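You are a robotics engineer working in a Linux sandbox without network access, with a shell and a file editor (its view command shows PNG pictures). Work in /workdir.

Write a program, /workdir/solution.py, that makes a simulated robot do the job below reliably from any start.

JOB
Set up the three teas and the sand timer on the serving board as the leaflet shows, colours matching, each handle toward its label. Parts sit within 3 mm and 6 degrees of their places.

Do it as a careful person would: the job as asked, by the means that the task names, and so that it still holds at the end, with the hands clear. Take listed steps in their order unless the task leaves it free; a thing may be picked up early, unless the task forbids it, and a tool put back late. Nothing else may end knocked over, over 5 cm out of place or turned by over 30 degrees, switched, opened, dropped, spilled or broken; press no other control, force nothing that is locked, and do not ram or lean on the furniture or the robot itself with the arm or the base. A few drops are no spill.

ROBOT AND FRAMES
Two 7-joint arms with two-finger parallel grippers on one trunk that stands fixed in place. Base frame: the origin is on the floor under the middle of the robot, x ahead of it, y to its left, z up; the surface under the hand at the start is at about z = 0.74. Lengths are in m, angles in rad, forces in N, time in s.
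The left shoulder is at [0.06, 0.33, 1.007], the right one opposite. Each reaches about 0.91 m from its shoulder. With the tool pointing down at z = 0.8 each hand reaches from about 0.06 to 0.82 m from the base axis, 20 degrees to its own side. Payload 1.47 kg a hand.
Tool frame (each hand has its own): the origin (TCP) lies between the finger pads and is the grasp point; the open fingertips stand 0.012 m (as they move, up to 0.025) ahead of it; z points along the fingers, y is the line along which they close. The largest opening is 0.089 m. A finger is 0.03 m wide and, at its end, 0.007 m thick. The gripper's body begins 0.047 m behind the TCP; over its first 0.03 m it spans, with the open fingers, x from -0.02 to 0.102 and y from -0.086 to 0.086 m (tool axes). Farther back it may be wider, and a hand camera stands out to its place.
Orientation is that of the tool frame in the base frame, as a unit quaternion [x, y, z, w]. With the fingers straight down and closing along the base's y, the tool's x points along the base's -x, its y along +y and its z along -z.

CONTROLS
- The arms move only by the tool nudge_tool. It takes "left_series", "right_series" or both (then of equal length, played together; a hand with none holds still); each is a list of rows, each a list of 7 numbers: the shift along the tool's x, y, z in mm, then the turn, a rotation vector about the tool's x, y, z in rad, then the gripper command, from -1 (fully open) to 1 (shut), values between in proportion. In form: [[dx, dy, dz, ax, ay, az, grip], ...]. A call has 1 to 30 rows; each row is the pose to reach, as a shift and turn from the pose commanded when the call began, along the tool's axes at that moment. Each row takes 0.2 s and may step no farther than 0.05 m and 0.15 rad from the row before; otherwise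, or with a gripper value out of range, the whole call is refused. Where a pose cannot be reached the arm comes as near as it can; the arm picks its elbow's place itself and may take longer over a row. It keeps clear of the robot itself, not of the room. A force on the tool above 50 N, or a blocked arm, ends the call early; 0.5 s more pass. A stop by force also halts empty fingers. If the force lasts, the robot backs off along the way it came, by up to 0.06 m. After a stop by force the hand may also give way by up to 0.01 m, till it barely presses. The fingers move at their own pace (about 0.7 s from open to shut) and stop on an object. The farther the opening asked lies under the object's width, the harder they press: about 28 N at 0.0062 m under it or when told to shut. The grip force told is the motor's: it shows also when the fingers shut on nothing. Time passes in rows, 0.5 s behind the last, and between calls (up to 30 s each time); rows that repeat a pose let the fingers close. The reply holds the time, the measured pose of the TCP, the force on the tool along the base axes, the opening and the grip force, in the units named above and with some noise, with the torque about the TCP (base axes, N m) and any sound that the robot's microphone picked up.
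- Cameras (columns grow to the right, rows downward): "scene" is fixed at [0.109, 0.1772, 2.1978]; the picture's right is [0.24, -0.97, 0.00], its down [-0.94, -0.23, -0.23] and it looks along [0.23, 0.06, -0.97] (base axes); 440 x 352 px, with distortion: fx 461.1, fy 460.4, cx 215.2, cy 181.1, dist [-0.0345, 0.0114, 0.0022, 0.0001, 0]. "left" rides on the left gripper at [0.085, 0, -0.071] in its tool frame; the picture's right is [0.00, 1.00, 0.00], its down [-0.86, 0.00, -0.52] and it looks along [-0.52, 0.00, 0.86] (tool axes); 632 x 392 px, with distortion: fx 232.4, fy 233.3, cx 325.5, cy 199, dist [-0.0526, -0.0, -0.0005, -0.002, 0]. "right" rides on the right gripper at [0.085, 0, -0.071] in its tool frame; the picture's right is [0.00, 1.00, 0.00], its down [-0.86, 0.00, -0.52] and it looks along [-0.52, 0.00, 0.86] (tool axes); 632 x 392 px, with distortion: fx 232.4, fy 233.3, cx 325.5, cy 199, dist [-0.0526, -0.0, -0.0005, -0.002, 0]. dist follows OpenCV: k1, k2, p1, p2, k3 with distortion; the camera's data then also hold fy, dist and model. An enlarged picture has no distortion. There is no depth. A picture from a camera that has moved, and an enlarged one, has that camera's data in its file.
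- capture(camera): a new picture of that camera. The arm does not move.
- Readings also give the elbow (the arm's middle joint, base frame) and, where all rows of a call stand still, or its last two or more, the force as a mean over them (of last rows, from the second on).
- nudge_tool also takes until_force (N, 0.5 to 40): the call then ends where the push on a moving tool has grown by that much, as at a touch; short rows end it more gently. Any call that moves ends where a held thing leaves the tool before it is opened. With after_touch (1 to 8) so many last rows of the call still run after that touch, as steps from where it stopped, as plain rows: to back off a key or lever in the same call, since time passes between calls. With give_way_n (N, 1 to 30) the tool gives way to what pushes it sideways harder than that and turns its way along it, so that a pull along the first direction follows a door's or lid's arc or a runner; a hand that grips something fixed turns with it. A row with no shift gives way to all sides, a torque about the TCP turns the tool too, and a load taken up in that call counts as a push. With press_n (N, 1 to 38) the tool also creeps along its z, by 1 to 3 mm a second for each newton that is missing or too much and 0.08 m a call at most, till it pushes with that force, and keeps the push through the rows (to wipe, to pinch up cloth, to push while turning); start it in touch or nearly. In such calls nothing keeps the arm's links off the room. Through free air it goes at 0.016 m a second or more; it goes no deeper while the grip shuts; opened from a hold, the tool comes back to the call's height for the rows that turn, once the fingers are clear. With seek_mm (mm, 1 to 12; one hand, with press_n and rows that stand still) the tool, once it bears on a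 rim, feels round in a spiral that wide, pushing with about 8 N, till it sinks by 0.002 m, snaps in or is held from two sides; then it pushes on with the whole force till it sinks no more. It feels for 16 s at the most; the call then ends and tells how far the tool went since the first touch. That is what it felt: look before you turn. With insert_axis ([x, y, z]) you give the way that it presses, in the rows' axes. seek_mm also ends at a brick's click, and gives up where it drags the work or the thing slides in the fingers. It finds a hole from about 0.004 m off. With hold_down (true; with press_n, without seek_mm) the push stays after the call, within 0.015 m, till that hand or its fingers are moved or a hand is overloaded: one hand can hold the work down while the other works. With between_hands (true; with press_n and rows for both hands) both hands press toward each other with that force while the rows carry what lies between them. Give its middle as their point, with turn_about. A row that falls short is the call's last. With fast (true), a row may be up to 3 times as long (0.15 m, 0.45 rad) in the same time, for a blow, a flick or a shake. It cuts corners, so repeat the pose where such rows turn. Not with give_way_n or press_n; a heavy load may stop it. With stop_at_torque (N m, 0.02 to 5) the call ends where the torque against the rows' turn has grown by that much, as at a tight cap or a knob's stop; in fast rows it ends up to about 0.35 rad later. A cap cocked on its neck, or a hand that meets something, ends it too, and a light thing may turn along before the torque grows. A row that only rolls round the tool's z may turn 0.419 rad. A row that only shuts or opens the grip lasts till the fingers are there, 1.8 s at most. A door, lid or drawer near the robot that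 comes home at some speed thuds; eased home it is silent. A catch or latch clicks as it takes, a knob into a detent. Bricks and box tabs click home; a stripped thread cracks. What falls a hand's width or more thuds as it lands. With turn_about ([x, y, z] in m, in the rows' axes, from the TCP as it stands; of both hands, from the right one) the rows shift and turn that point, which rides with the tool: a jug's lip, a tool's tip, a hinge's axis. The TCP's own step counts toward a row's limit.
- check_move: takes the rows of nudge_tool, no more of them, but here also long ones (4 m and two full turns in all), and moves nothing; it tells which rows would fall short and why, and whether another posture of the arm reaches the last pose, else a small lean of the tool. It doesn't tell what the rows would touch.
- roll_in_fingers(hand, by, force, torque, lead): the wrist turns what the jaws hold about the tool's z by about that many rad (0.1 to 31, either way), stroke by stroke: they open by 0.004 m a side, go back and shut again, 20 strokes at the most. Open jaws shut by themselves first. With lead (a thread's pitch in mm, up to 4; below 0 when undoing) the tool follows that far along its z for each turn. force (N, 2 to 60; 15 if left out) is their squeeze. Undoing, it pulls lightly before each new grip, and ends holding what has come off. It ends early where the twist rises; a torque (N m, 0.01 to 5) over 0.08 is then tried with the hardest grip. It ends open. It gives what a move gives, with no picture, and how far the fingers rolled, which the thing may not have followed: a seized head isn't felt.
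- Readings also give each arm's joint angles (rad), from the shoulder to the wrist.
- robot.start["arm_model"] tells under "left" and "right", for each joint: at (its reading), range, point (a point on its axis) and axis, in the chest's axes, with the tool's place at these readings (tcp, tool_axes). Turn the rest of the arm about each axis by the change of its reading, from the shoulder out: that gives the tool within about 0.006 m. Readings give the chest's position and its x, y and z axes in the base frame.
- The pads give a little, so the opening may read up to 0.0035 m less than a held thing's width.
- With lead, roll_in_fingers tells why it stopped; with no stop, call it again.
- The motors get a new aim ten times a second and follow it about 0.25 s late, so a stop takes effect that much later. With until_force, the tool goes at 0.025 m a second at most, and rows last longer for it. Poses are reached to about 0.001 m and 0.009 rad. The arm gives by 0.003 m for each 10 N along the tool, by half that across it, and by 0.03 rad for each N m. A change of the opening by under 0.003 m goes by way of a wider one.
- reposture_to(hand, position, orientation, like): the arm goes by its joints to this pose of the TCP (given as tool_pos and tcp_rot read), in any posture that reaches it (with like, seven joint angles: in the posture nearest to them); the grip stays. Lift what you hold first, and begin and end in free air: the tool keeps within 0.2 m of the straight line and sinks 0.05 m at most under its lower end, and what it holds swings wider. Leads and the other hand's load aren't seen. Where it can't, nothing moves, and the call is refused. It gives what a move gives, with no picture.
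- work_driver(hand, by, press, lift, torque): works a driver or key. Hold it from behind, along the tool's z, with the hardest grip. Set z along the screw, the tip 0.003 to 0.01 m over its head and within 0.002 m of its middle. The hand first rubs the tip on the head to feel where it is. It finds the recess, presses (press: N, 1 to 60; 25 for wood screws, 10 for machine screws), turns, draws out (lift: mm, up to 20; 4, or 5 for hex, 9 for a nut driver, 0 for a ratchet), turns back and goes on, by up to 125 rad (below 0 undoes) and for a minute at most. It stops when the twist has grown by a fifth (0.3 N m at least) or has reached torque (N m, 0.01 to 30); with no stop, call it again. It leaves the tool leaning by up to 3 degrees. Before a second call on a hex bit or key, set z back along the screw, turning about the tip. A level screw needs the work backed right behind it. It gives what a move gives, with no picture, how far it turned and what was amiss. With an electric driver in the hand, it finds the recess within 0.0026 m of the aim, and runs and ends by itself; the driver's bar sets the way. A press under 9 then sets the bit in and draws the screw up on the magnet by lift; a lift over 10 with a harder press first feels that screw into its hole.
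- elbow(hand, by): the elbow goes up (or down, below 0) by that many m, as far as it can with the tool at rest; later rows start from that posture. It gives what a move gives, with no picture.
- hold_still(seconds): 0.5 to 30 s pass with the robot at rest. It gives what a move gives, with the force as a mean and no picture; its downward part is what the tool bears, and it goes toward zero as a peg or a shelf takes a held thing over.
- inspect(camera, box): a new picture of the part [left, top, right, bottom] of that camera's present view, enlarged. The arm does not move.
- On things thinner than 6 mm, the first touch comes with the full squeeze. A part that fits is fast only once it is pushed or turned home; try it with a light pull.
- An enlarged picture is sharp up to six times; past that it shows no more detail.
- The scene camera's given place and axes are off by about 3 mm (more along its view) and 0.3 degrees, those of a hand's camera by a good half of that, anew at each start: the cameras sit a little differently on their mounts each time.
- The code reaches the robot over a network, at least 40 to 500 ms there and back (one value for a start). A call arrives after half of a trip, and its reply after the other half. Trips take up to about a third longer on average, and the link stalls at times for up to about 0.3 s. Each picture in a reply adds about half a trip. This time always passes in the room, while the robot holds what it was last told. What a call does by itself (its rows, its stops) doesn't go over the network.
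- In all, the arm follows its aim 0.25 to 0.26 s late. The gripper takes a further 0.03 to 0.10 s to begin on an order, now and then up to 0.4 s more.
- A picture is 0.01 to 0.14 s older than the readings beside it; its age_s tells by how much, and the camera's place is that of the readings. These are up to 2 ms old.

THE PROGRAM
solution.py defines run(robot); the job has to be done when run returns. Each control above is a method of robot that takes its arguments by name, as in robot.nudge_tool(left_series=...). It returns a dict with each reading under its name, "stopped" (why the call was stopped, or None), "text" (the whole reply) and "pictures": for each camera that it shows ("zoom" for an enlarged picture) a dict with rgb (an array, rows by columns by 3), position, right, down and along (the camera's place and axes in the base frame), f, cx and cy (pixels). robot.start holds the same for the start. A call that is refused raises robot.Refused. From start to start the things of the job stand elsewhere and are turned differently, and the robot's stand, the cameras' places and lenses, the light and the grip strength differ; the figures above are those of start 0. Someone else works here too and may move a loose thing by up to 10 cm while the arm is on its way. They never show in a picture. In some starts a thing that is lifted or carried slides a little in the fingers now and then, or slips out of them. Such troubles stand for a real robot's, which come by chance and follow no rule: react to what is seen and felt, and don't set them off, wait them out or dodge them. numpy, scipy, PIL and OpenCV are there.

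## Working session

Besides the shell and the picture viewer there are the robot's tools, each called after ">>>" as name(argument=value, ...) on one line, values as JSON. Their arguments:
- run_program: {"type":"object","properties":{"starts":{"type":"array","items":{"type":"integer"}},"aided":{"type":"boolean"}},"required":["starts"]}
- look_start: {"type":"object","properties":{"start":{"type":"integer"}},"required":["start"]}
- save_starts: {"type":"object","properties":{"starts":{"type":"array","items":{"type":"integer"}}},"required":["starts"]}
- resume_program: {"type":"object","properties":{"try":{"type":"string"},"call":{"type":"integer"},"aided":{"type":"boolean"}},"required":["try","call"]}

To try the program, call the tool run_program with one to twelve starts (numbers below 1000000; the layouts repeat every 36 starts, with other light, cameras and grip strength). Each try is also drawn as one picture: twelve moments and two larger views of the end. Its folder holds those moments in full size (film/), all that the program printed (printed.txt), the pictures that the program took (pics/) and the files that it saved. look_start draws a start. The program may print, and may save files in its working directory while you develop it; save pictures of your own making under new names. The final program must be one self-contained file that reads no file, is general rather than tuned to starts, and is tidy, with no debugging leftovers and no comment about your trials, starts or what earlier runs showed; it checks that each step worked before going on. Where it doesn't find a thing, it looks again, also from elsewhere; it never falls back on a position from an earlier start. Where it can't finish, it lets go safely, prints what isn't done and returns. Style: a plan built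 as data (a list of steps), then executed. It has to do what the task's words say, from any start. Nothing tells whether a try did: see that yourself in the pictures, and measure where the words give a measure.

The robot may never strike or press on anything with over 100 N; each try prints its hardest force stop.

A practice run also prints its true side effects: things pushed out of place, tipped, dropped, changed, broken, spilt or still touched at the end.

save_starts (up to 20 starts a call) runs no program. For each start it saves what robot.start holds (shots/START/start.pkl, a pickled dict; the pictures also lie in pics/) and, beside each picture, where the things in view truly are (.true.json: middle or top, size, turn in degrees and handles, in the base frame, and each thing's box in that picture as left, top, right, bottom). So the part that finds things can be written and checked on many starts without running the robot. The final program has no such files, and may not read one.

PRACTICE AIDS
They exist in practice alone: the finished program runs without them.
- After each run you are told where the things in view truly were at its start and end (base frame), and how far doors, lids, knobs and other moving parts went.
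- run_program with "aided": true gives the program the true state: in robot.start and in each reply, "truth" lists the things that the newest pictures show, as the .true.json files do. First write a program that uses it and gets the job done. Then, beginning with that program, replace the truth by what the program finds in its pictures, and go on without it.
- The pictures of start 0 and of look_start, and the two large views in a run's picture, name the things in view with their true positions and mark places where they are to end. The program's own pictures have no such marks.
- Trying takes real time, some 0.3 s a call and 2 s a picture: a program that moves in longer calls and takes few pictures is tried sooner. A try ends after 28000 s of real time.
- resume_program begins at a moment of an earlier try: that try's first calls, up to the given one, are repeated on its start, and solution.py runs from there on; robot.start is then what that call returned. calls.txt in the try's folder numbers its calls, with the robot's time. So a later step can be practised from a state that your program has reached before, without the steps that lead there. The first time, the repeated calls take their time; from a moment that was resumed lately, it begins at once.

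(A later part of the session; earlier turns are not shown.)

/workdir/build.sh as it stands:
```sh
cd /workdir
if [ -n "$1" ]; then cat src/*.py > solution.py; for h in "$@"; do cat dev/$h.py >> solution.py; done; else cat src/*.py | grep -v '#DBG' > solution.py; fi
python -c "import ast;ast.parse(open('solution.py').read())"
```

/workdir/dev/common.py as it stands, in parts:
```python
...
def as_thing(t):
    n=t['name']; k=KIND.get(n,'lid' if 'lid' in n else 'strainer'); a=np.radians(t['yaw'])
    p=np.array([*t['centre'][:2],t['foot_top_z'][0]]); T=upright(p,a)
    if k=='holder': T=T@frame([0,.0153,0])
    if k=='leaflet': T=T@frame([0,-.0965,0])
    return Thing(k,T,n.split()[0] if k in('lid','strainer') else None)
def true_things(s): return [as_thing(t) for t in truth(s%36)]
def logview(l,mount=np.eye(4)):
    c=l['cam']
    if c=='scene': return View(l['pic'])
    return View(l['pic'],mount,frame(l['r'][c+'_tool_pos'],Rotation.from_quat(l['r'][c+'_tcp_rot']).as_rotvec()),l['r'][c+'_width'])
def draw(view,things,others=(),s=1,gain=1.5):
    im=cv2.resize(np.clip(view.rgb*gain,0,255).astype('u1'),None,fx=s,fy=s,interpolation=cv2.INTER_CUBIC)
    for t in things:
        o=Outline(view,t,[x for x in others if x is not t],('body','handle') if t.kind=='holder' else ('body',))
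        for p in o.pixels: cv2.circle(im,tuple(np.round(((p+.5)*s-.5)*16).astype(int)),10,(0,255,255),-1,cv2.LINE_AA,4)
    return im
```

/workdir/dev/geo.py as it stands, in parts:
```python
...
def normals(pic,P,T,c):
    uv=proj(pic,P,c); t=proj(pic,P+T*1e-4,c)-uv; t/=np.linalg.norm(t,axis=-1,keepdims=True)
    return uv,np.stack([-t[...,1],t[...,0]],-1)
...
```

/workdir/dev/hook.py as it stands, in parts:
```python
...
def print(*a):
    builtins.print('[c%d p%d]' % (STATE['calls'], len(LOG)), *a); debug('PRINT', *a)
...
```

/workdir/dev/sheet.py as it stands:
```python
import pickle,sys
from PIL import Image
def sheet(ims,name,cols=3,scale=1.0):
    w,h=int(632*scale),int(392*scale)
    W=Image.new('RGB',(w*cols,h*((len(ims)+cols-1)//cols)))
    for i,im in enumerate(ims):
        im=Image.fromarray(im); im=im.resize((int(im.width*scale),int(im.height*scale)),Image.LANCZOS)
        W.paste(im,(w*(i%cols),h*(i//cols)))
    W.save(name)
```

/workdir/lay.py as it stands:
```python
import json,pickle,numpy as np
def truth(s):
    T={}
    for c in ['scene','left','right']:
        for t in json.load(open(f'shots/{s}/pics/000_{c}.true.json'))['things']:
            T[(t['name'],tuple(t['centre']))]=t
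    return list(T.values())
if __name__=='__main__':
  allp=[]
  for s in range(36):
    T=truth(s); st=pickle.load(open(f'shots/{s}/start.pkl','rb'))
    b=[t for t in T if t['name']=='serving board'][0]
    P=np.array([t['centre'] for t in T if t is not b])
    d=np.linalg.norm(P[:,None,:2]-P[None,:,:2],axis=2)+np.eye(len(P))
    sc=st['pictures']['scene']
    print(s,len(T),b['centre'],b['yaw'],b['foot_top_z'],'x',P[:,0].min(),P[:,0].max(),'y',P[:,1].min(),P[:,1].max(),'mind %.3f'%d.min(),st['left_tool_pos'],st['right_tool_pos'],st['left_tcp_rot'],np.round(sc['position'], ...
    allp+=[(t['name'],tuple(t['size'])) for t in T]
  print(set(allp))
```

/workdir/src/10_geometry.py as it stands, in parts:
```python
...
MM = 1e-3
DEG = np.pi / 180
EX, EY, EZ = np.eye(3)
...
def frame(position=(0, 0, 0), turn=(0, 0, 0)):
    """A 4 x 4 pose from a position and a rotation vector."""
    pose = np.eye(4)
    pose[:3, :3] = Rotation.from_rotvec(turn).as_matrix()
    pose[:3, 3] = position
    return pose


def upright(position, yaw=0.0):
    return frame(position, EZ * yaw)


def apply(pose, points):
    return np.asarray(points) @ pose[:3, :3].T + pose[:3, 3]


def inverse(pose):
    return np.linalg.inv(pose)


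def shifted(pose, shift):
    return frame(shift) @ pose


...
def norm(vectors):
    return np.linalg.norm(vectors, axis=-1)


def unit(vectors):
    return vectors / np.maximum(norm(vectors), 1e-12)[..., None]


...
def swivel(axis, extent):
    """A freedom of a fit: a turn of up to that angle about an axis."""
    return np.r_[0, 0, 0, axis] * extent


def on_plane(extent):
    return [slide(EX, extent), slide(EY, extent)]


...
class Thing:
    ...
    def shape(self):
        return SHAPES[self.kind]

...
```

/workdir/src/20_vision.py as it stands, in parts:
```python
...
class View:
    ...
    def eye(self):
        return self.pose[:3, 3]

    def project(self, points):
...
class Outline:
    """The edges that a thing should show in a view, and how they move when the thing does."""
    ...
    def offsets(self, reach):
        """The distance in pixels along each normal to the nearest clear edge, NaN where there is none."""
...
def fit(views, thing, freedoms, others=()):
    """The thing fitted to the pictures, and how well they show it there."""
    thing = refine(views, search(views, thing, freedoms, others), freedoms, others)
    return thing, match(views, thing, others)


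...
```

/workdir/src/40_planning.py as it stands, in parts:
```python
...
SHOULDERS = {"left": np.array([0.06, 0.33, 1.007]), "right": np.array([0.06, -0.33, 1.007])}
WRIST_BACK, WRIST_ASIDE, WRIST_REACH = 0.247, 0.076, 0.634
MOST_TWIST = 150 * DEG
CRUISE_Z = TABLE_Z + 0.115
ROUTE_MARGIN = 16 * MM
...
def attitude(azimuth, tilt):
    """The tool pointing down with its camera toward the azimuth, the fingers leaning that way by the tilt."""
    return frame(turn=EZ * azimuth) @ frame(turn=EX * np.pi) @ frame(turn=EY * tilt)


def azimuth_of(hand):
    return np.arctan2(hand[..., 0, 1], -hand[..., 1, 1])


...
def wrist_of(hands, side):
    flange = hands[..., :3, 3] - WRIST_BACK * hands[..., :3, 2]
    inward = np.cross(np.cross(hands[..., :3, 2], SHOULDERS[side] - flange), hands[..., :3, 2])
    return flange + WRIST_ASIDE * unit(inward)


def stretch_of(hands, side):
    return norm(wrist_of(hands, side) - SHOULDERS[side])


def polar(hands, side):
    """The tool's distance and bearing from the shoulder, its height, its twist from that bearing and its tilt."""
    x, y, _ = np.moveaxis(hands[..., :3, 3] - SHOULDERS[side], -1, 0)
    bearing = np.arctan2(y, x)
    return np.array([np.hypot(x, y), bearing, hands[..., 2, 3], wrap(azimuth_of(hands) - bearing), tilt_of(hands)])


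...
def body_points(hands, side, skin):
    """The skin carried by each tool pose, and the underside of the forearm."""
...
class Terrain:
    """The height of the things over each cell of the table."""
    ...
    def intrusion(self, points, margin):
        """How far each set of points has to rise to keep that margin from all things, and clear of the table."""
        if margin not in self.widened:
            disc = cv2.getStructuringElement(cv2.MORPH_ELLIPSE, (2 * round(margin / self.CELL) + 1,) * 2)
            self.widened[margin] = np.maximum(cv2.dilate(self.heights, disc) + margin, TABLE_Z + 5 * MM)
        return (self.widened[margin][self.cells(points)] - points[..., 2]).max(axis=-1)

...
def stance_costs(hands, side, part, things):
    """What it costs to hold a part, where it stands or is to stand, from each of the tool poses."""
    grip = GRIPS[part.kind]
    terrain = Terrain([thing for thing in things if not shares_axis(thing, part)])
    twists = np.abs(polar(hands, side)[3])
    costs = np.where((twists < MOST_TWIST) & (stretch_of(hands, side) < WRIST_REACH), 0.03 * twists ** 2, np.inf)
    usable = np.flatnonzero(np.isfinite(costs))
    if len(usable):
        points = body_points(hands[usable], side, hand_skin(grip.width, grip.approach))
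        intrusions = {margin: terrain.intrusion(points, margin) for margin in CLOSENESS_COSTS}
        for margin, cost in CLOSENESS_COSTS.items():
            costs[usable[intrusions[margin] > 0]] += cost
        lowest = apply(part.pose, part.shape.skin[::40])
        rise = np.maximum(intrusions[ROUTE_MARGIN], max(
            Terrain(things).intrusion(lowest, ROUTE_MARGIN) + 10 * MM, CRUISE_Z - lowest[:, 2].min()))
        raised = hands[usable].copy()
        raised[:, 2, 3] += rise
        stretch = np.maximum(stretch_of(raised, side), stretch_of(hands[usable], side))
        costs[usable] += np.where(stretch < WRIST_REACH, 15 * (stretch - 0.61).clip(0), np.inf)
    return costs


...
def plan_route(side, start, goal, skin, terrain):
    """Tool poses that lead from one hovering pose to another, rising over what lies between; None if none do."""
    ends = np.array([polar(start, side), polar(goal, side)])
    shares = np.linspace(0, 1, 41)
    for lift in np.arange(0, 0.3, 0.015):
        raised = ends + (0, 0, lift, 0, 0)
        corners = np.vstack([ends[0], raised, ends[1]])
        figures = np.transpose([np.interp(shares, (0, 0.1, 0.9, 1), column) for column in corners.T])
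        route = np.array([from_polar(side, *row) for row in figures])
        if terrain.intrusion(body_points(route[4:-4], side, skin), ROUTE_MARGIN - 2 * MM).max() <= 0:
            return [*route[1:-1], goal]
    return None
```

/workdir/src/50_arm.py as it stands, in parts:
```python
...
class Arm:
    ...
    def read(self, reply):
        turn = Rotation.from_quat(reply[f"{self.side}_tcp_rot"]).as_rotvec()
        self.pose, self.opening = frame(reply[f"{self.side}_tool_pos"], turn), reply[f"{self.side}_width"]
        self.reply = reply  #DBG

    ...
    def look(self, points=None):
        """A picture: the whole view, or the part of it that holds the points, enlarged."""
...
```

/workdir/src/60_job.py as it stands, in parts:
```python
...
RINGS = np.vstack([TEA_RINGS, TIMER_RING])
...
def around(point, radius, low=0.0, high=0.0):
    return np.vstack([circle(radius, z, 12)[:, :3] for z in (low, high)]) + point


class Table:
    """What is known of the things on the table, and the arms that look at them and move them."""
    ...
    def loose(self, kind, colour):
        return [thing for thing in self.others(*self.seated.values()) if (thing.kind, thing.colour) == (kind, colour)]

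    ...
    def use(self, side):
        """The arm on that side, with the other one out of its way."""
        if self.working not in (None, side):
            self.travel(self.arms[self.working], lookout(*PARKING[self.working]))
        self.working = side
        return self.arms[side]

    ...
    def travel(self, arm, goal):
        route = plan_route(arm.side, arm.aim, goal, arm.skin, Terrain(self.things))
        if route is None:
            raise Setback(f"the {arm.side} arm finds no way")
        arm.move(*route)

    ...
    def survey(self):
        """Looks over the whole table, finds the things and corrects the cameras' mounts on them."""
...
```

```bash
cd /workdir && cat >> dev/common.py <<'E'
from PIL import Image
class Run:
    def __init__(s,d):
        d=glob.glob(f'/workdir/runs/{d}*')[0]; P=pickle.load(open(d+'/log.pkl','rb')); s.log=P['log']; s.mounts={k:v.copy() for k,v in P['mounts'].items()}; s.dir=d
        s.files=[f for f in sorted(glob.glob(d+'/pics/*.png'),key=lambda f:int(f.split('/')[-1].split('_')[0])) if '/000_' not in f]
        assert len(s.files)==len(s.log),(len(s.files),len(s.log))
    def view(s,p):
        l=s.log[p-1]; l['pic']['rgb']=np.array(Image.open(s.files[p-1]).convert('RGB')); return logview(l,s.mounts[l['cam']])
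    def things(s,p): return [Thing(*t) for t in s.log[p-1]['things']]
    def load(s,p): return [Thing(*t) for t in s.log[p-1]['load']]
    def truth(s,p):
        T=s.log[p-1]['truth']; return T['things'] if isinstance(T,dict) else T
E
cat > dev/t9.py <<'E'
from common import *
R=Run('009_start0'); T=true_things(0); T=[t for t in T if t.kind!='leaflet']
ps=list(range(1,19))+[20,23,24,26,29,30,32,35,36,38]
V={p:R.view(p) for p in ps}
def static(p): 
    tt=[as_thing(t) for t in R.truth(p)]
    return [t for t in T if any(x.kind==t.kind and norm(x.foot-t.foot)<.002 for x in tt)]
for p in ps:
    v=V[p]; out=[]
    for t in static(p):
        o=[x for x in R.things(max(p,17))+R.load(p) if norm(x.foot-t.foot)>.01]
        if Outline(v,t,o).share>.8:
            f,sc=fit([v],t,on_plane(.004),o); out.append('%s(%.1f,%.1f)'%(t.kind[:2],*(f.foot-t.foot)[:2]*1000))
    print(p,R.log[p-1]['cam'][0],'f%.0f'%v.focus[0],'az%.0f'%(azimuth_of(v.hand)/DEG),'z%.2f'%v.eye[2],' '.join(out))
E
python dev/t9.py
```

```text
1 l f385 az0 z1.24 bo(0.9,0.3) ho(1.5,1.1) st(0.4,-0.0) li(1.5,0.6) ho(0.7,2.1) st(1.0,0.2) st(1.1,-0.3) li(1.0,0.3)
2 l f386 az0 z1.24 li(1.4,0.8) gl(0.9,-0.1)
3 l f385 az0 z1.24 li(0.4,-0.5)
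4 l f385 az0 z1.24 ho(1.3,0.5) gl(1.9,1.0) li(1.1,0.1) ho(-2.0,0.9) st(0.5,-0.3) li(1.3,-0.9)
5 r f386 az-0 z1.24 st(0.5,1.3) li(0.9,0.4) gl(1.5,0.1)
6 r f385 az-0 z1.24 ho(1.0,-0.9) ti(1.3,-0.4)
7 r f383 az0 z1.24 gl(1.0,0.6) ho(2.1,-0.7) ti(1.4,-0.4)
8 r f385 az0 z1.24 st(0.7,0.3) st(0.4,0.6) li(0.6,-0.3) gl(1.3,-0.0) st(0.9,0.1) li(1.1,1.0)
9 r f346 az-88 z0.94 li(-0.3,-1.1)
10 r f346 az32 z0.94 li(-0.8,-0.2)
11 r f392 az32 z0.98 st(-1.7,0.8) li(-1.5,-0.6)
12 r f348 az152 z0.94 st(-1.1,0.2) li(-1.2,-0.9)
13 l f347 az-152 z0.94 st(-0.2,-0.9) li(0.1,0.3)
14 l f346 az-32 z0.94 st(0.5,-1.5) li(0.1,0.2)
15 l f393 az-32 z0.98 st(-0.2,-1.4) st(0.3,-1.1) li(-0.0,0.4)
16 l f348 az87 z0.94 st(0.5,-0.6) li(0.4,0.3)
17 l f232 az-129 z0.94 ho(0.2,-1.0) li(2.2,-2.6) ho(-1.3,-0.4)
18 l f493 az-129 z0.91 ho(-0.6,-1.3)
20 l f232 az18 z0.98 bo(1.2,-0.3) li(1.8,-0.2) ho(0.2,0.9) gl(0.6,-2.8)
23 l f232 az15 z0.94 ho(1.1,-0.5) st(0.3,-2.4)
24 l f493 az15 z0.90 ho(0.5,-1.4)
26 l f232 az-31 z0.98 li(1.8,0.3) st(0.1,-1.5) li(-0.2,-0.5)
29 r f232 az52 z0.97 gl(-1.4,0.9) ho(-0.5,-0.4)
30 r f515 az52 z0.93 ho(-0.7,-0.9)
32 r f232 az47 z1.00 gl(-0.1,-1.4) st(-3.1,1.0)
35 l f232 az40 z0.94 gl(0.7,-0.7)
36 l f468 az40 z0.94 gl(0.5,-0.3)
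38 l f232 az10 z1.01 st(-0.7,-0.4) li(1.6,-0.1) li(0.4,0.4)
```

```bash
cd /workdir && cat > dev/bundle.py <<'E'
from common import *
from scipy.optimize import least_squares
def collect(R,ps,T,first):
    obs=[]
    for p in ps:
        v=R.view(p); tt=[as_thing(t) for t in R.truth(p)]
        for j,t in enumerate(T):
            if not any(x.kind==t.kind and norm(x.foot-t.foot)<.002 for x in tt): continue
            o=[x for x in R.things(max(p,first))+R.load(p) if norm(x.foot-t.foot)>.01]
            if Outline(v,t,o).share>.5:
                f,sc=fit([v],t,on_plane(.004)+[swivel(EZ,.01)]*(t.kind=='board'),o)
                if sc<.5: continue
                O=Outline(v,f,o); d=O.offsets(1.5); k=np.isfinite(d)
                obs.append(dict(p=p,v=v,j=j,cam=R.log[p-1]['cam'],local=apply(inverse(f.pose),O.points[k]),px=O.pixels[k]+O.normals[k]*d[k,None],n=O.normals[k],kind=t.kind))
    return obs
KINDS=['board','holder','glass','strainer','lid','timer']
def solve(obs,T,use):
    names=[f'{c}{a}' for c in('left','right') for a in ('x','y','z','rx','ry','rz')]+[f'{j}{a}' for j in range(len(T)) for a in 'xyw']+use
    def res(x,split=False):
        P=dict(zip(names,x)); g=lambda k:P.get(k,0); out=[]
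        for o in obs:
            c=o['cam']; v=o['v']; v.mount=frame(np.array([g(c+a) for a in'xyz'])*MM,np.array([g(c+'r'+a) for a in'xyz'])*DEG/10)
            j=o['j']; L=o['local'].copy(); L[:,2]+=g('dz'+o['kind'])*MM
            if o['kind']!='board': L[:,:2]+=unit(L[:,:2])*g('dr'+o['kind'])*MM
            pose=shifted(T[j].pose,[g(f'{j}x')*MM,g(f'{j}y')*MM,0])@upright((0,0,0),g(f'{j}w')*DEG*(o['kind']=='board'))
            px=v.project(apply(pose,L)); z='n' if v.distortion[0] else 'z'
            px=(px-v.centre)*(1+g('f'+z)/1000+g('f'+c)/1000)+v.centre+np.array([g('u'+z),g('v'+z)])
            if z=='n':
                q=(px-v.centre)/v.focus; px=px+q*(q*q).sum(1)[:,None]*g('k1')/100*v.focus
            out.append(((px-o['px'])*o['n']).sum(1))
        return out if split else np.concatenate(out+[x*.3])
    r=least_squares(res,np.zeros(len(names)),loss='cauchy',f_scale=.4,max_nfev=15)
    P=dict(zip(names,r.x)); e=res(r.x,True)
    print('cost %.0f'%r.cost,'med %.3f'%np.median(np.abs(np.concatenate(e))),'L',r.x[:6].round(2),'R',r.x[6:12].round(2),{k:round(float(P[k]),2) for k in use})
    return P,e
if __name__=='__main__':
    R=Run('009_start0'); T=[t for t in true_things(0) if t.kind!='leaflet']
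    obs=collect(R,list(range(1,19))+[20,23,24,26,29,30,32,35,36,38,22,28,34],T,17)
    print(len(obs))
    solve(obs,T,[])
    solve(obs,T,['un','vn','uz','vz'])
    solve(obs,T,['un','vn','uz','vz','fn','fz','k1'])
    D=['dz'+k for k in KINDS]+['dr'+k for k in KINDS[1:]]
    solve(obs,T,D)
    P,e=solve(obs,T,['un','vn','uz','vz','fn','fz','k1']+D)
    print([(t.kind[:2],round(P[f'{j}x'],1),round(P[f'{j}y'],1)) for j,t in enumerate(T)])
E
python dev/bundle.py 2>&1 | sed 's/np.float64//g'
```

```text
87
cost 806 med 0.424 L [-0.64  0.38  3.02 -0.98  1.07 -1.14] R [ 1.14 -0.01  0.57 -0.31  1.65 -1.22] {}
cost 769 med 0.392 L [-0.74  0.13  3.19  1.16  0.73 -1.17] R [ 0.82 -0.2   0.99  2.05  1.55 -0.83] {'un': -0.63, 'vn': -1.18, 'uz': -0.39, 'vz': -1.97}
cost 762 med 0.386 L [-0.74  0.1   3.07  0.29  0.78 -1.22] R [ 0.81 -0.19  0.89  1.29  1.68 -0.89] {'un': -0.62, 'vn': -0.87, 'uz': -0.35, 'vz': -1.46, 'fn': 2.33, 'fz': -0.51, 'k1': -0.07}
cost 708 med 0.353 L [-0.68  0.18  3.19 -1.52  1.19 -1.2 ] R [ 0.91 -0.11  1.01 -0.47  2.08 -1.01] {'dzboard': -1.22, 'dzholder': -0.6, 'dzglass': 0.62, 'dzstrainer': -0.08, 'dzlid': 0.54, 'dztimer': -2.96, 'drholder': -0.1, 'drglass': -0.16, 'drstrainer': 0.02, 'drlid': -0.27, 'drtimer': 0.15}
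cost 683 med 0.342 L [-0.8   0.12  2.99 -0.01  0.93 -1.21] R [ 0.72 -0.18  0.85  0.97  1.8  -0.83] {'un': -0.55, 'vn': -0.73, 'uz': -0.34, 'vz': -1.21, 'fn': 3.41, 'fz': 0.67, 'k1': -0.18, 'dzboard': -0.77, 'dzholder': -0.71, 'dzglass': 0.6, 'dzstrainer': 0.01, 'dzlid': 0.55, 'dztimer': -2.64, 'drholder': -0.08, 'drglass': -0.12, 'drstrainer': 0.02, 'drlid': -0.26, 'drtimer': 0.15}
[('bo', (-0.0), (-0.7)), ('ho', (0.2), (-1.0)), ('gl', (0.7), (-0.1)), ('st', (-0.4), (-0.4)), ('li', (0.2), (-0.7)), ('ho', (-0.1), (-1.0)), ('gl', (-0.2), (-0.4)), ('st', (-0.4), (-1.0)), ('li', (-0.8), (-0.8)), ('ho', (-0.0), (-1.1)), ('gl', (0.5), (-0.7)), ('st', (0.3), (-1.0)), ('li', (0.5), (-0.7)), ('ti', (0.3), (-1.0))]
```

```bash
cd /workdir && cat > dev/t10.py <<'E'
from bundle import *
R=Run('009_start0'); T=[t for t in true_things(0) if t.kind!='leaflet']
obs=collect(R,list(range(1,19))+[20,23,24,26,29,30,32,35,36,38,22,28,34],T,17)
D=['dz'+k for k in KINDS]+['dr'+k for k in KINDS[1:]]
P,e=solve(obs,T,D)
last=None
for o,r in zip(obs,e):
    n=o['n']; w=np.ones(len(r))
    for _ in range(5):
        d=np.linalg.lstsq(n*w[:,None],r*w,rcond=None)[0]; w=1/np.sqrt(1+((r-n@d)/.4)**2)
    if o['p']!=last: print('\n',o['p'],o['cam'][0],'f%.0f'%o['v'].focus[0],'age',R.log[o['p']-1]['pic']['age_s'],end=': '); last=o['p']
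    print('%s@%d,%d(%.1f,%.1f|%.2f)'%(o['kind'][:2],*o['px'].mean(0),*d,np.median(np.abs(r-n@d))),end=' ')
E
python dev/t10.py
```

```text
cost 708 med 0.353 L [-0.68  0.18  3.19 -1.52  1.19 -1.2 ] R [ 0.91 -0.11  1.01 -0.47  2.08 -1.01] {'dzboard': -1.22, 'dzholder': -0.6, 'dzglass': 0.62, 'dzstrainer': -0.08, 'dzlid': 0.54, 'dztimer': -2.96, 'drholder': -0.1, 'drglass': -0.16, 'drstrainer': 0.02, 'drlid': -0.27, 'drtimer': 0.15}

 1 l f385 age 0.142: bo@362,145(-0.0,-0.0|0.19) ho@113,154(0.4,0.2|0.71) st@580,321(-0.1,0.0|0.29) li@233,31(-0.3,-1.0|0.30) ho@95,278(1.2,-0.0|0.56) st@297,330(0.2,0.6|0.42) st@471,308(0.2,0.1|0.17) li@383,332(0.1,0.0|0.27) 
 2 l f386 age 0.113: li@246,312(0.0,0.6|0.21) gl@547,299(0.4,0.5|0.32) ho@608,283(-1.2,0.9|0.62) 
 3 l f385 age 0.141: li@470,290(-0.2,-0.2|0.36) 
 4 l f385 age 0.113: bo@546,148(-0.3,-0.2|0.15) ho@390,157(0.8,0.2|0.57) gl@242,218(-0.0,0.2|0.16) li@518,31(0.4,-0.7|0.42) ho@352,281(1.2,-2.3|0.58) st@547,332(0.0,0.1|0.25) li@611,334(-0.2,0.0|0.21) 
 5 r f386 age 0.127: st@72,321(0.1,0.1|0.25) li@184,315(0.1,0.6|0.30) gl@42,196(-1.4,-0.2|0.35) ti@163,29(0.1,0.0|0.14) 
 6 r f385 age 0.141: ho@101,281(-0.9,-0.0|0.48) ti@179,310(0.3,-0.2|0.24) 
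 7 r f383 age 0.137: bo@126,356(0.2,0.4|0.24) gl@244,256(-0.1,0.4|0.28) ho@334,247(-0.2,1.2|0.62) ti@411,277(-0.5,0.2|0.16) 
 8 r f385 age 0.128: bo@127,146(-0.1,-0.3|0.21) st@323,320(-0.0,0.3|0.38) st@40,330(-0.2,-0.0|0.22) li@418,314(0.1,0.5|0.36) gl@330,200(0.1,-0.2|0.16) st@209,309(-0.0,-0.1|0.19) li@145,331(-0.0,-0.1|0.25) ti@444,28(0.0,-0.1|0.21) 
 9 r f346 age 0.131: li@313,253(-0.6,0.5|0.19) 
 10 r f346 age 0.128: st@77,164(-0.8,-0.3|0.26) li@313,261(-0.2,0.4|0.27) 
 11 r f392 age 0.13: st@87,88(-0.0,-1.4|0.15) li@314,204(-0.2,-0.6|0.19) 
 12 r f348 age 0.124: st@545,166(-1.2,1.1|0.33) li@307,258(-0.7,0.6|0.32) 
 13 l f347 age 0.133: st@56,119(-0.8,-0.2|0.36) st@311,283(-0.1,-0.4|0.22) li@483,273(-0.0,-0.5|0.19) 
 14 l f346 age 0.12: st@583,174(0.1,0.3|0.17) st@316,287(-0.2,0.0|0.20) li@228,360(-0.3,-0.2|0.25) 
 15 l f393 age 0.136: st@564,89(0.2,0.2|0.21) st@315,217(0.1,0.2|0.21) li@209,338(0.1,-0.0|0.20) 
 16 l f348 age 0.127: st@308,290(0.1,-0.2|0.17) li@218,75(-0.1,-0.6|0.18) 
 17 l f232 age 0.115: ho@327,179(0.5,-0.9|0.53) gl@525,285(-0.6,-0.5|0.25) li@120,143(0.5,-0.2|0.26) ho@518,115(-1.0,-1.2|0.66) 
 18 l f493 age 0.136: ho@308,198(-0.0,0.4|0.46) 
 20 l f232 age 0.127: bo@434,188(-0.3,-0.0|0.50) li@351,35(0.1,0.3|0.36) ho@129,243(0.2,0.5|0.47) gl@596,311(-0.2,0.0|0.22) 
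 23 l f232 age 0.136: gl@100,75(0.0,0.1|0.19) ho@325,180(0.6,0.7|0.39) st@519,284(-0.7,0.0|0.44) 
 24 l f493 age 0.123: ho@309,225(-0.3,-0.1|0.18) 
 26 l f232 age 0.124: bo@388,122(0.3,-0.1|0.33) li@170,124(-0.1,0.2|0.39) st@537,236(0.3,-0.4|0.48) li@452,262(0.4,-0.2|0.17) 
 29 r f232 age 0.136: gl@204,118(0.1,-0.0|0.19) ho@325,210(0.3,0.3|0.63) ti@354,287(-0.0,0.0|0.14) 
 30 r f515 age 0.113: ho@307,193(0.3,-0.2|0.44) 
 32 r f232 age 0.141: gl@544,220(0.7,-0.1|0.29) st@84,235(0.8,-0.3|0.24) li@177,280(0.5,-0.5|0.12) ti@546,304(0.3,-0.1|0.24) 
 35 l f232 age 0.117: gl@327,210(-0.0,-0.3|0.23) 
 36 l f468 age 0.118: gl@287,218(0.2,-0.3|0.31) 
 38 l f232 age 0.119: bo@422,152(0.3,0.3|0.30) st@530,304(0.3,-0.4|0.70) li@330,30(0.4,-0.1|0.31) gl@601,258(2.3,2.0|0.40) st@472,286(0.3,-0.3|0.53) 
```

```bash
cd /workdir && cat > dev/collect.py <<'E'


def _run(robot):
    t = Table(robot); t.survey()
    def pick(kind, colour, side): return min(t.loose(kind, colour), key=lambda p: norm(p.foot - SHOULDERS[side]))
    for side, targets in (('left', [pick('holder', None, 'left'), pick('glass', None, 'left'), pick('strainer', 'green', 'left'), pick('strainer', 'pink', 'left'), pick('lid', 'pink', 'left'), 1, 3]),
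                          ('right', [pick('timer', None, 'right'), pick('strainer', 'black', 'right'), pick('lid', 'green', 'right')])):
        arm = t.use(side)
        for g in targets:
            if isinstance(g, int): c, r, h = apply(t.board.pose, (*RINGS[g], .012)), .04 if g < 3 else .027, .008
            else: c, r, h = g.foot, g.shape.radius + .006, g.shape.height
            b = polar(frame(c), side)[1]
            for tw, tilt, off, up in ((-120, 0, 0, 0), (0, 0, 0, 0), (0, 0, .11, 0), (0, 0, -.11, 0), (0, 30, 0, .02), (120, 0, 0, 0), (120, 0, 0, .1)):
                hand = shifted(attitude(b + tw * DEG, tilt * DEG), c + EZ * (h + .03)) @ frame([0, off, 0])
                hand = shifted(hand, EZ * (up + max(0, Terrain(t.things).intrusion(body_points(hand[None], side, arm.skin), ROUTE_MARGIN)[0])))
                if stretch_of(hand, side) > WRIST_REACH: continue
                try: t.travel(arm, hand)
                except Setback as e: print(e); continue
                arm.look(around(c, r, high=h))
E
sh build.sh hook collect
```

```text
(no output)
```

>>> run_program(starts=[0], aided=true)

```text
start 0: the program ran to its end; ended at 367 s after 142 calls; force stops 0; side effects: none; picture: runs/010_start0/film.png
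truly, at the start (base frame, m): serving board middle [0.555, 0.25, 0.75], turned -90.0 degrees; glass holder middle [0.564, 0.528, 0.772], turned 132.0 degrees; tea glass middle [0.487, 0.676, 0.789], turned 70.0 degrees; black strainer middle [0.374, -0.014, 0.769], turned 4.0 degrees; black strainer lid middle [0.678, 0.388, 0.753], turned -36.0 degrees; glass holder middle [0.412, 0.541, 0.772], turned -34.0 degrees; tea glass middle [0.705, 0.051, 0.789], turned -65.0 degrees; green strainer middle [0.361, 0.323, 0.769], turned -125.0 degrees; green strainer lid middle [0.377, -0.134, 0.753], turned -49.0 degrees; glass holder middle [0.704, -0.055, 0.772], turned -77.0 degrees; tea glass middle [0.509, -0.019, 0.789], turned -29.0 degrees; pink strainer middle [0.389, 0.12, 0.769], turned -165.0 degrees; pink strainer lid middle [0.353, 0.214, 0.753], turned 76.0 degrees; sand timer middle [0.685, -0.138, 0.778], turned 55.0 degrees
truly, at the end (base frame, m): serving board middle [0.555, 0.25, 0.75], turned -90.0 degrees; glass holder middle [0.564, 0.528, 0.772], turned 132.0 degrees; tea glass middle [0.487, 0.676, 0.789], turned 70.0 degrees; black strainer middle [0.374, -0.014, 0.769], turned 4.0 degrees; black strainer lid middle [0.678, 0.388, 0.753], turned -36.0 degrees; glass holder middle [0.412, 0.541, 0.772], turned -34.0 degrees; tea glass middle [0.705, 0.051, 0.789], turned -65.0 degrees; green strainer middle [0.361, 0.323, 0.769], turned -125.0 degrees; green strainer lid middle [0.377, -0.134, 0.753], turned -49.0 degrees; glass holder middle [0.704, -0.055, 0.772], turned -77.0 degrees; tea glass middle [0.509, -0.019, 0.789], turned -29.0 degrees; pink strainer middle [0.389, 0.12, 0.769], turned -165.0 degrees; pink strainer lid middle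 [0.353, 0.214, 0.753], turned 76.0 degrees; sand timer middle [0.685, -0.138, 0.778], turned 55.0 degrees
[c80 p34] the left arm was stopped on its way
[c116 p50] the left arm was stopped on its way
[c130 p56] the left arm was stopped on its way
[c133 p57] the left arm was stopped on its way
[c142 p61] Traceback (most recent call last):
  File "solution.py", line 1469, in run
    try: _run(Spy(robot))
         ~~~~^^^^^^^^^^^^
  File "solution.py", line 1482, in _run
    arm = t.use(side)
  File "solution.py", line 1144, in use
    self.travel(self.arms[self.working], lookout(*PARKING[self.working]))
    ~~~~~~~~~~~^^^^^^^^^^^^^^^^^^^^^^^^^^^^^^^^^^^^^^^^^^^^^^^^^^^^^^^^^^
  File "solution.py", line 1156, in travel
    arm.move(*route)
    ~~~~~~~~^^^^^^^^
  File "solution.py", line 1019, in move
    raise Setback(f"the {self.side} arm was stopped on its way")
<run_path>.Setback: the left arm was stopped on its way
```

```bash
cd /workdir && grep STOP runs/010_start0/debug.txt | cut -c1-520
```

```text
[c80 p34 t228] STOP None 0.016584697855352167 0.08410083838276275 [-0.283, -0.623, 0.531, 3.094, 0.953, 0.264, -0.682] clock: 227.5
[c116 p50 t316] STOP None 0.07606938732453673 1.1322428014137564 [-0.621, 1.503, 1.667, 1.754, 1.655, -1.651, -3.061] clock: 315.8
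[c130 p56 t344] STOP None 0.07539165239836593 1.665862618907213 [-0.201, 1.468, 1.611, 1.117, 1.648, -1.651, -3.061] clock: 343.7
[c133 p57 t348] STOP None 0.0463940877026492 0.011441007360405231 [0.309, 1.285, 1.244, 0.571, 1.99, -1.635, -2.71] clock: 348.0
[c142 p61 t367] STOP None 0.020723813726612996 0.06522046144846186 [-1.997, 0.806, 2.119, 1.634, 2.41, -1.656, -3.063] clock: 367.4
```

```bash
cd /workdir && python - <<'E'
p='src/40_planning.py'; s=open(p).read()
s=s.replace('''def polar(hands, side):''','''def bend_of(hands, side):
    """The angle between the forearm and the tool with the elbow up; near zero the wrist would flip over."""
    span = wrist_of(hands, side) - SHOULDERS[side]
    stretch = norm(span)
    at_wrist = np.arccos(np.clip((FOREARM ** 2 + stretch ** 2 - UPPER_ARM ** 2) / (2 * FOREARM * stretch), -1, 1))
    pitch = (np.arcsin(span[..., 2] / stretch) - at_wrist - FOREARM_SKEW)[..., None]
    forearm = unit(span * (1, 1, 0)) * np.cos(pitch) + EZ * np.sin(pitch)
    return np.arccos((forearm * hands[..., :3, 2]).sum(axis=-1))


def reachable(hands, side):
    stretch = stretch_of(hands, side)
    return (stretch > WRIST_NEAREST) & (stretch < WRIST_REACH + MM) & (bend_of(hands, side) > LEAST_BEND)


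def polar(hands, side):''')
s=s.replace('''WRIST_BACK, WRIST_ASIDE, WRIST_REACH = 0.247, 0.076, 0.634
MOST_TWIST = 150 * DEG
''','''UPPER_ARM, FOREARM, FOREARM_SKEW = 0.2977, 0.3512, 12.75 * DEG
WRIST_BACK, WRIST_ASIDE, WRIST_NEAREST, WRIST_REACH = 0.247, 0.076, 0.21, 0.634
MOST_TWIST, LEAST_BEND = 150 * DEG, 22 * DEG
''')
s=s.replace("costs = np.where((twists < MOST_TWIST) & (stretch_of(hands, side) < WRIST_REACH), 0.03 * twists ** 2, np.inf)","costs = np.where((twists < MOST_TWIST) & reachable(hands, side), 0.03 * twists ** 2, np.inf)")
s=s.replace("np.where(stretch < WRIST_REACH, 15 *","np.where(reachable(raised, side), 15 *")
s=s.replace('''        if terrain.intrusion(body_points(route[4:-4], side, skin), ROUTE_MARGIN - 2 * MM).max() <= 0:
''','''        across = route[4:-4]
        if bend_of(across, side).min() > 0.8 * LEAST_BEND and \\
                terrain.intrusion(body_points(across, side, skin), ROUTE_MARGIN - 2 * MM).max() <= 0:
''')
open(p,'w').write(s)
E
cat > dev/t11.py <<'E'
from common import *
R=Run(sys.argv[1])
for p in range(int(sys.argv[2]),int(sys.argv[3]),int(sys.argv[4])):
    l=R.log[p-1]; c=l['cam']; h=frame(l['r'][c+'_tool_pos'],Rotation.from_quat(l['r'][c+'_tcp_rot']).as_rotvec()); P=polar(h,c)
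    print(p,c[0],np.round(np.array(l['r'][c+'_joint angles'])/DEG).astype(int),'rho %.2f tw %.0f tilt %.0f stretch %.3f bend %.0f'%(P[0],P[3]/DEG,P[4]/DEG,stretch_of(h,c),bend_of(h,c)/DEG))
E
python dev/t11.py 009 1 42 2; python dev/t11.py 010 28 54 1
```

```text
1 l [  5 -37   1 124  -1  78   6] rho 0.34 tw 6 tilt 15 stretch 0.414 bend 78
3 l [-23  33  -4  45   9  88 -25] rho 0.66 tw -22 tilt 15 stretch 0.637 bend 88
5 r [  5 -38   1 124  -1  78   6] rho 0.34 tw -5 tilt 15 stretch 0.413 bend 79
7 r [ 20  52  65  19 -64 105  36] rho 0.67 tw -27 tilt 16 stretch 0.647 bend 94
9 r [-75  30 108 143 -36  53 148] rho 0.37 tw -120 tilt 0 stretch 0.318 bend 45
11 r [-85  62 108 162 -91  50  58] rho 0.37 tw -0 tilt 30 stretch 0.190 bend 3
13 l [  19   -7   13  142    2   44 -122] rho 0.39 tw -120 tilt 0 stretch 0.332 bend 44
15 l [ 24 -19  15 166  25   2 -18] rho 0.39 tw -0 tilt 30 stretch 0.206 bend 2
17 l [ -82   43   74  108  -46   65 -119] rho 0.53 tw -149 tilt 0 stretch 0.466 bend 52
19 l [ -84   41   77  107  -43   69 -120] rho 0.53 tw -149 tilt -0 stretch 0.473 bend 56
21 l [-50  28  48 116 -27  49  32] rho 0.51 tw 13 tilt -0 stretch 0.445 bend 45
23 l [-79  -2  47 135   2  46 -18] rho 0.42 tw -17 tilt 0 stretch 0.365 bend 46
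25 l [-79  -6  47 132   6  52 -21] rho 0.42 tw -16 tilt -0 stretch 0.377 bend 52
27 l [-43  30  52 115 -31  50  -5] rho 0.52 tw -26 tilt -0 stretch 0.445 bend 44
29 r [-16  70  75  67 -64  70  -5] rho 0.71 tw 29 tilt 15 stretch 0.593 bend 52
31 r [-16  68  78  66 -64  73  -5] rho 0.71 tw 28 tilt 15 stretch 0.596 bend 55
33 r [  9  71  70  69 -71  65  26] rho 0.72 tw 2 tilt 15 stretch 0.588 bend 44
35 l [-73  26  39 105 -19  56  14] rho 0.55 tw 1 tilt -0 stretch 0.489 bend 54
37 l [-74  21  41 100 -14  65  11] rho 0.55 tw 1 tilt -0 stretch 0.508 bend 64
39 l [-55  18  55 111 -16  59  17] rho 0.51 tw 5 tilt -0 stretch 0.464 bend 58
41 l [-55  17  54 111 -16  60  16] rho 0.51 tw 5 tilt -1 stretch 0.466 bend 58
28 l [-140  -43   97  127   79   37  -53] rho 0.55 tw 0 tilt 30 stretch 0.367 bend 8
29 l [-159  -64   94  101   65   82   82] rho 0.55 tw 120 tilt 0 stretch 0.488 bend 53
30 l [-160  -58   87   93   58   91   85] rho 0.55 tw 120 tilt 0 stretch 0.518 bend 67
31 l [ -51  -31   57  159   37   45 -147] rho 0.30 tw -120 tilt -0 stretch 0.236 bend 37
32 l [-67 -50  72 156  57  61 -42] rho 0.30 tw -0 tilt -0 stretch 0.237 bend 37
33 l [-54 -55  76 152  61  66 -25] rho 0.32 tw 20 tilt -0 stretch 0.256 bend 37
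34 l [-89 -42  73 154  52  55 -58] rho 0.32 tw -20 tilt -0 stretch 0.255 bend 37
35 l [-58 -36  64 158  45  49  87] rho 0.30 tw 120 tilt 0 stretch 0.237 bend 37
36 l [-54 -48  48 150  36  71  88] rho 0.30 tw 120 tilt 0 stretch 0.282 bend 59
37 l [  -5   -1   38  144    1   37 -121] rho 0.39 tw -120 tilt 0 stretch 0.323 bend 37
38 l [ -6  -2  38 144   1  37  -1] rho 0.39 tw -0 tilt 0 stretch 0.322 bend 37
39 l [  3   2  45 141  -3  38  18] rho 0.41 tw 16 tilt 0 stretch 0.337 bend 38
40 l [-13   1  29 141  -1  38 -15] rho 0.41 tw -16 tilt 0 stretch 0.337 bend 38
41 l [ 26 -11  20 163  56  -4 -42] rho 0.39 tw 0 tilt 30 stretch 0.202 bend 5
42 l [-57 -38  88 140  49  53  84] rho 0.39 tw 120 tilt -0 stretch 0.323 bend 37
43 l [-45 -40  68 134  40  69  88] rho 0.39 tw 120 tilt 0 stretch 0.357 bend 56
44 l [  -5  -15   28  159   12   35 -129] rho 0.32 tw -120 tilt 0 stretch 0.247 bend 34
45 l [-26 -14  51 159  22  31 -16] rho 0.32 tw -0 tilt 0 stretch 0.243 bend 29
46 l [-20 -12  64 156  22  31   3] rho 0.33 tw 19 tilt 0 stretch 0.260 bend 29
47 l [-33 -14  37 155  14  37 -30] rho 0.33 tw -19 tilt 0 stretch 0.267 bend 36
48 l [ -7 -19  50 166 114   3 -90] rho 0.32 tw 0 tilt 30 stretch 0.128 bend 14
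49 l [-25  24  58 131 148 -40 -26] rho 0.32 tw 120 tilt -0 stretch 0.242 bend 29
50 l [-45  12  75 124 165 -53 -43] rho 0.32 tw 120 tilt -0 stretch 0.276 bend 52
51 l [ -28   75   77   78  107  -81 -139] rho 0.51 tw 0 tilt -0 stretch 0.441 bend 39
52 l [ -13   76   76   72  108  -81 -130] rho 0.53 tw 12 tilt -0 stretch 0.453 bend 40
53 l [ -38   76   76   73  108  -81 -154] rho 0.53 tw -12 tilt 0 stretch 0.451 bend 40
```

```bash
cd /workdir && cat > dev/t12.py <<'E'
from common import *
R=Run('010'); ims=[]
for p in (17,19,21,24,27,32,44,46,51,53,57,58):
    v=R.view(p); T=R.things(p)
    t=min(T,key=lambda t:norm(v.project((t.foot+t.top)/2)-v.size/2)) if p<50 else T[0]
    f,sc=fit([v],t,on_plane(.004),[x for x in T if x is not t]); ims.append(draw(v,[f],[x for x in T if x is not t]))
    print(p,t,v.focus[0],round(sc,2))
sheet(ims,'v/a.png')
E
python dev/t12.py
```

```text
17 holder 600.0 0.66
19 holder 557.0 0.65
21 holder 786.2 0.74
24 glass 564.1 0.7
27 glass 515.7 0.73
32 green strainer 613.0 0.75
44 pink lid 823.7 0.76
46 pink lid 676.9 0.68
51 board 707.0 0.79
53 board 631.6 0.83
57 board 1011.2 0.74
58 board 887.8 0.68
```

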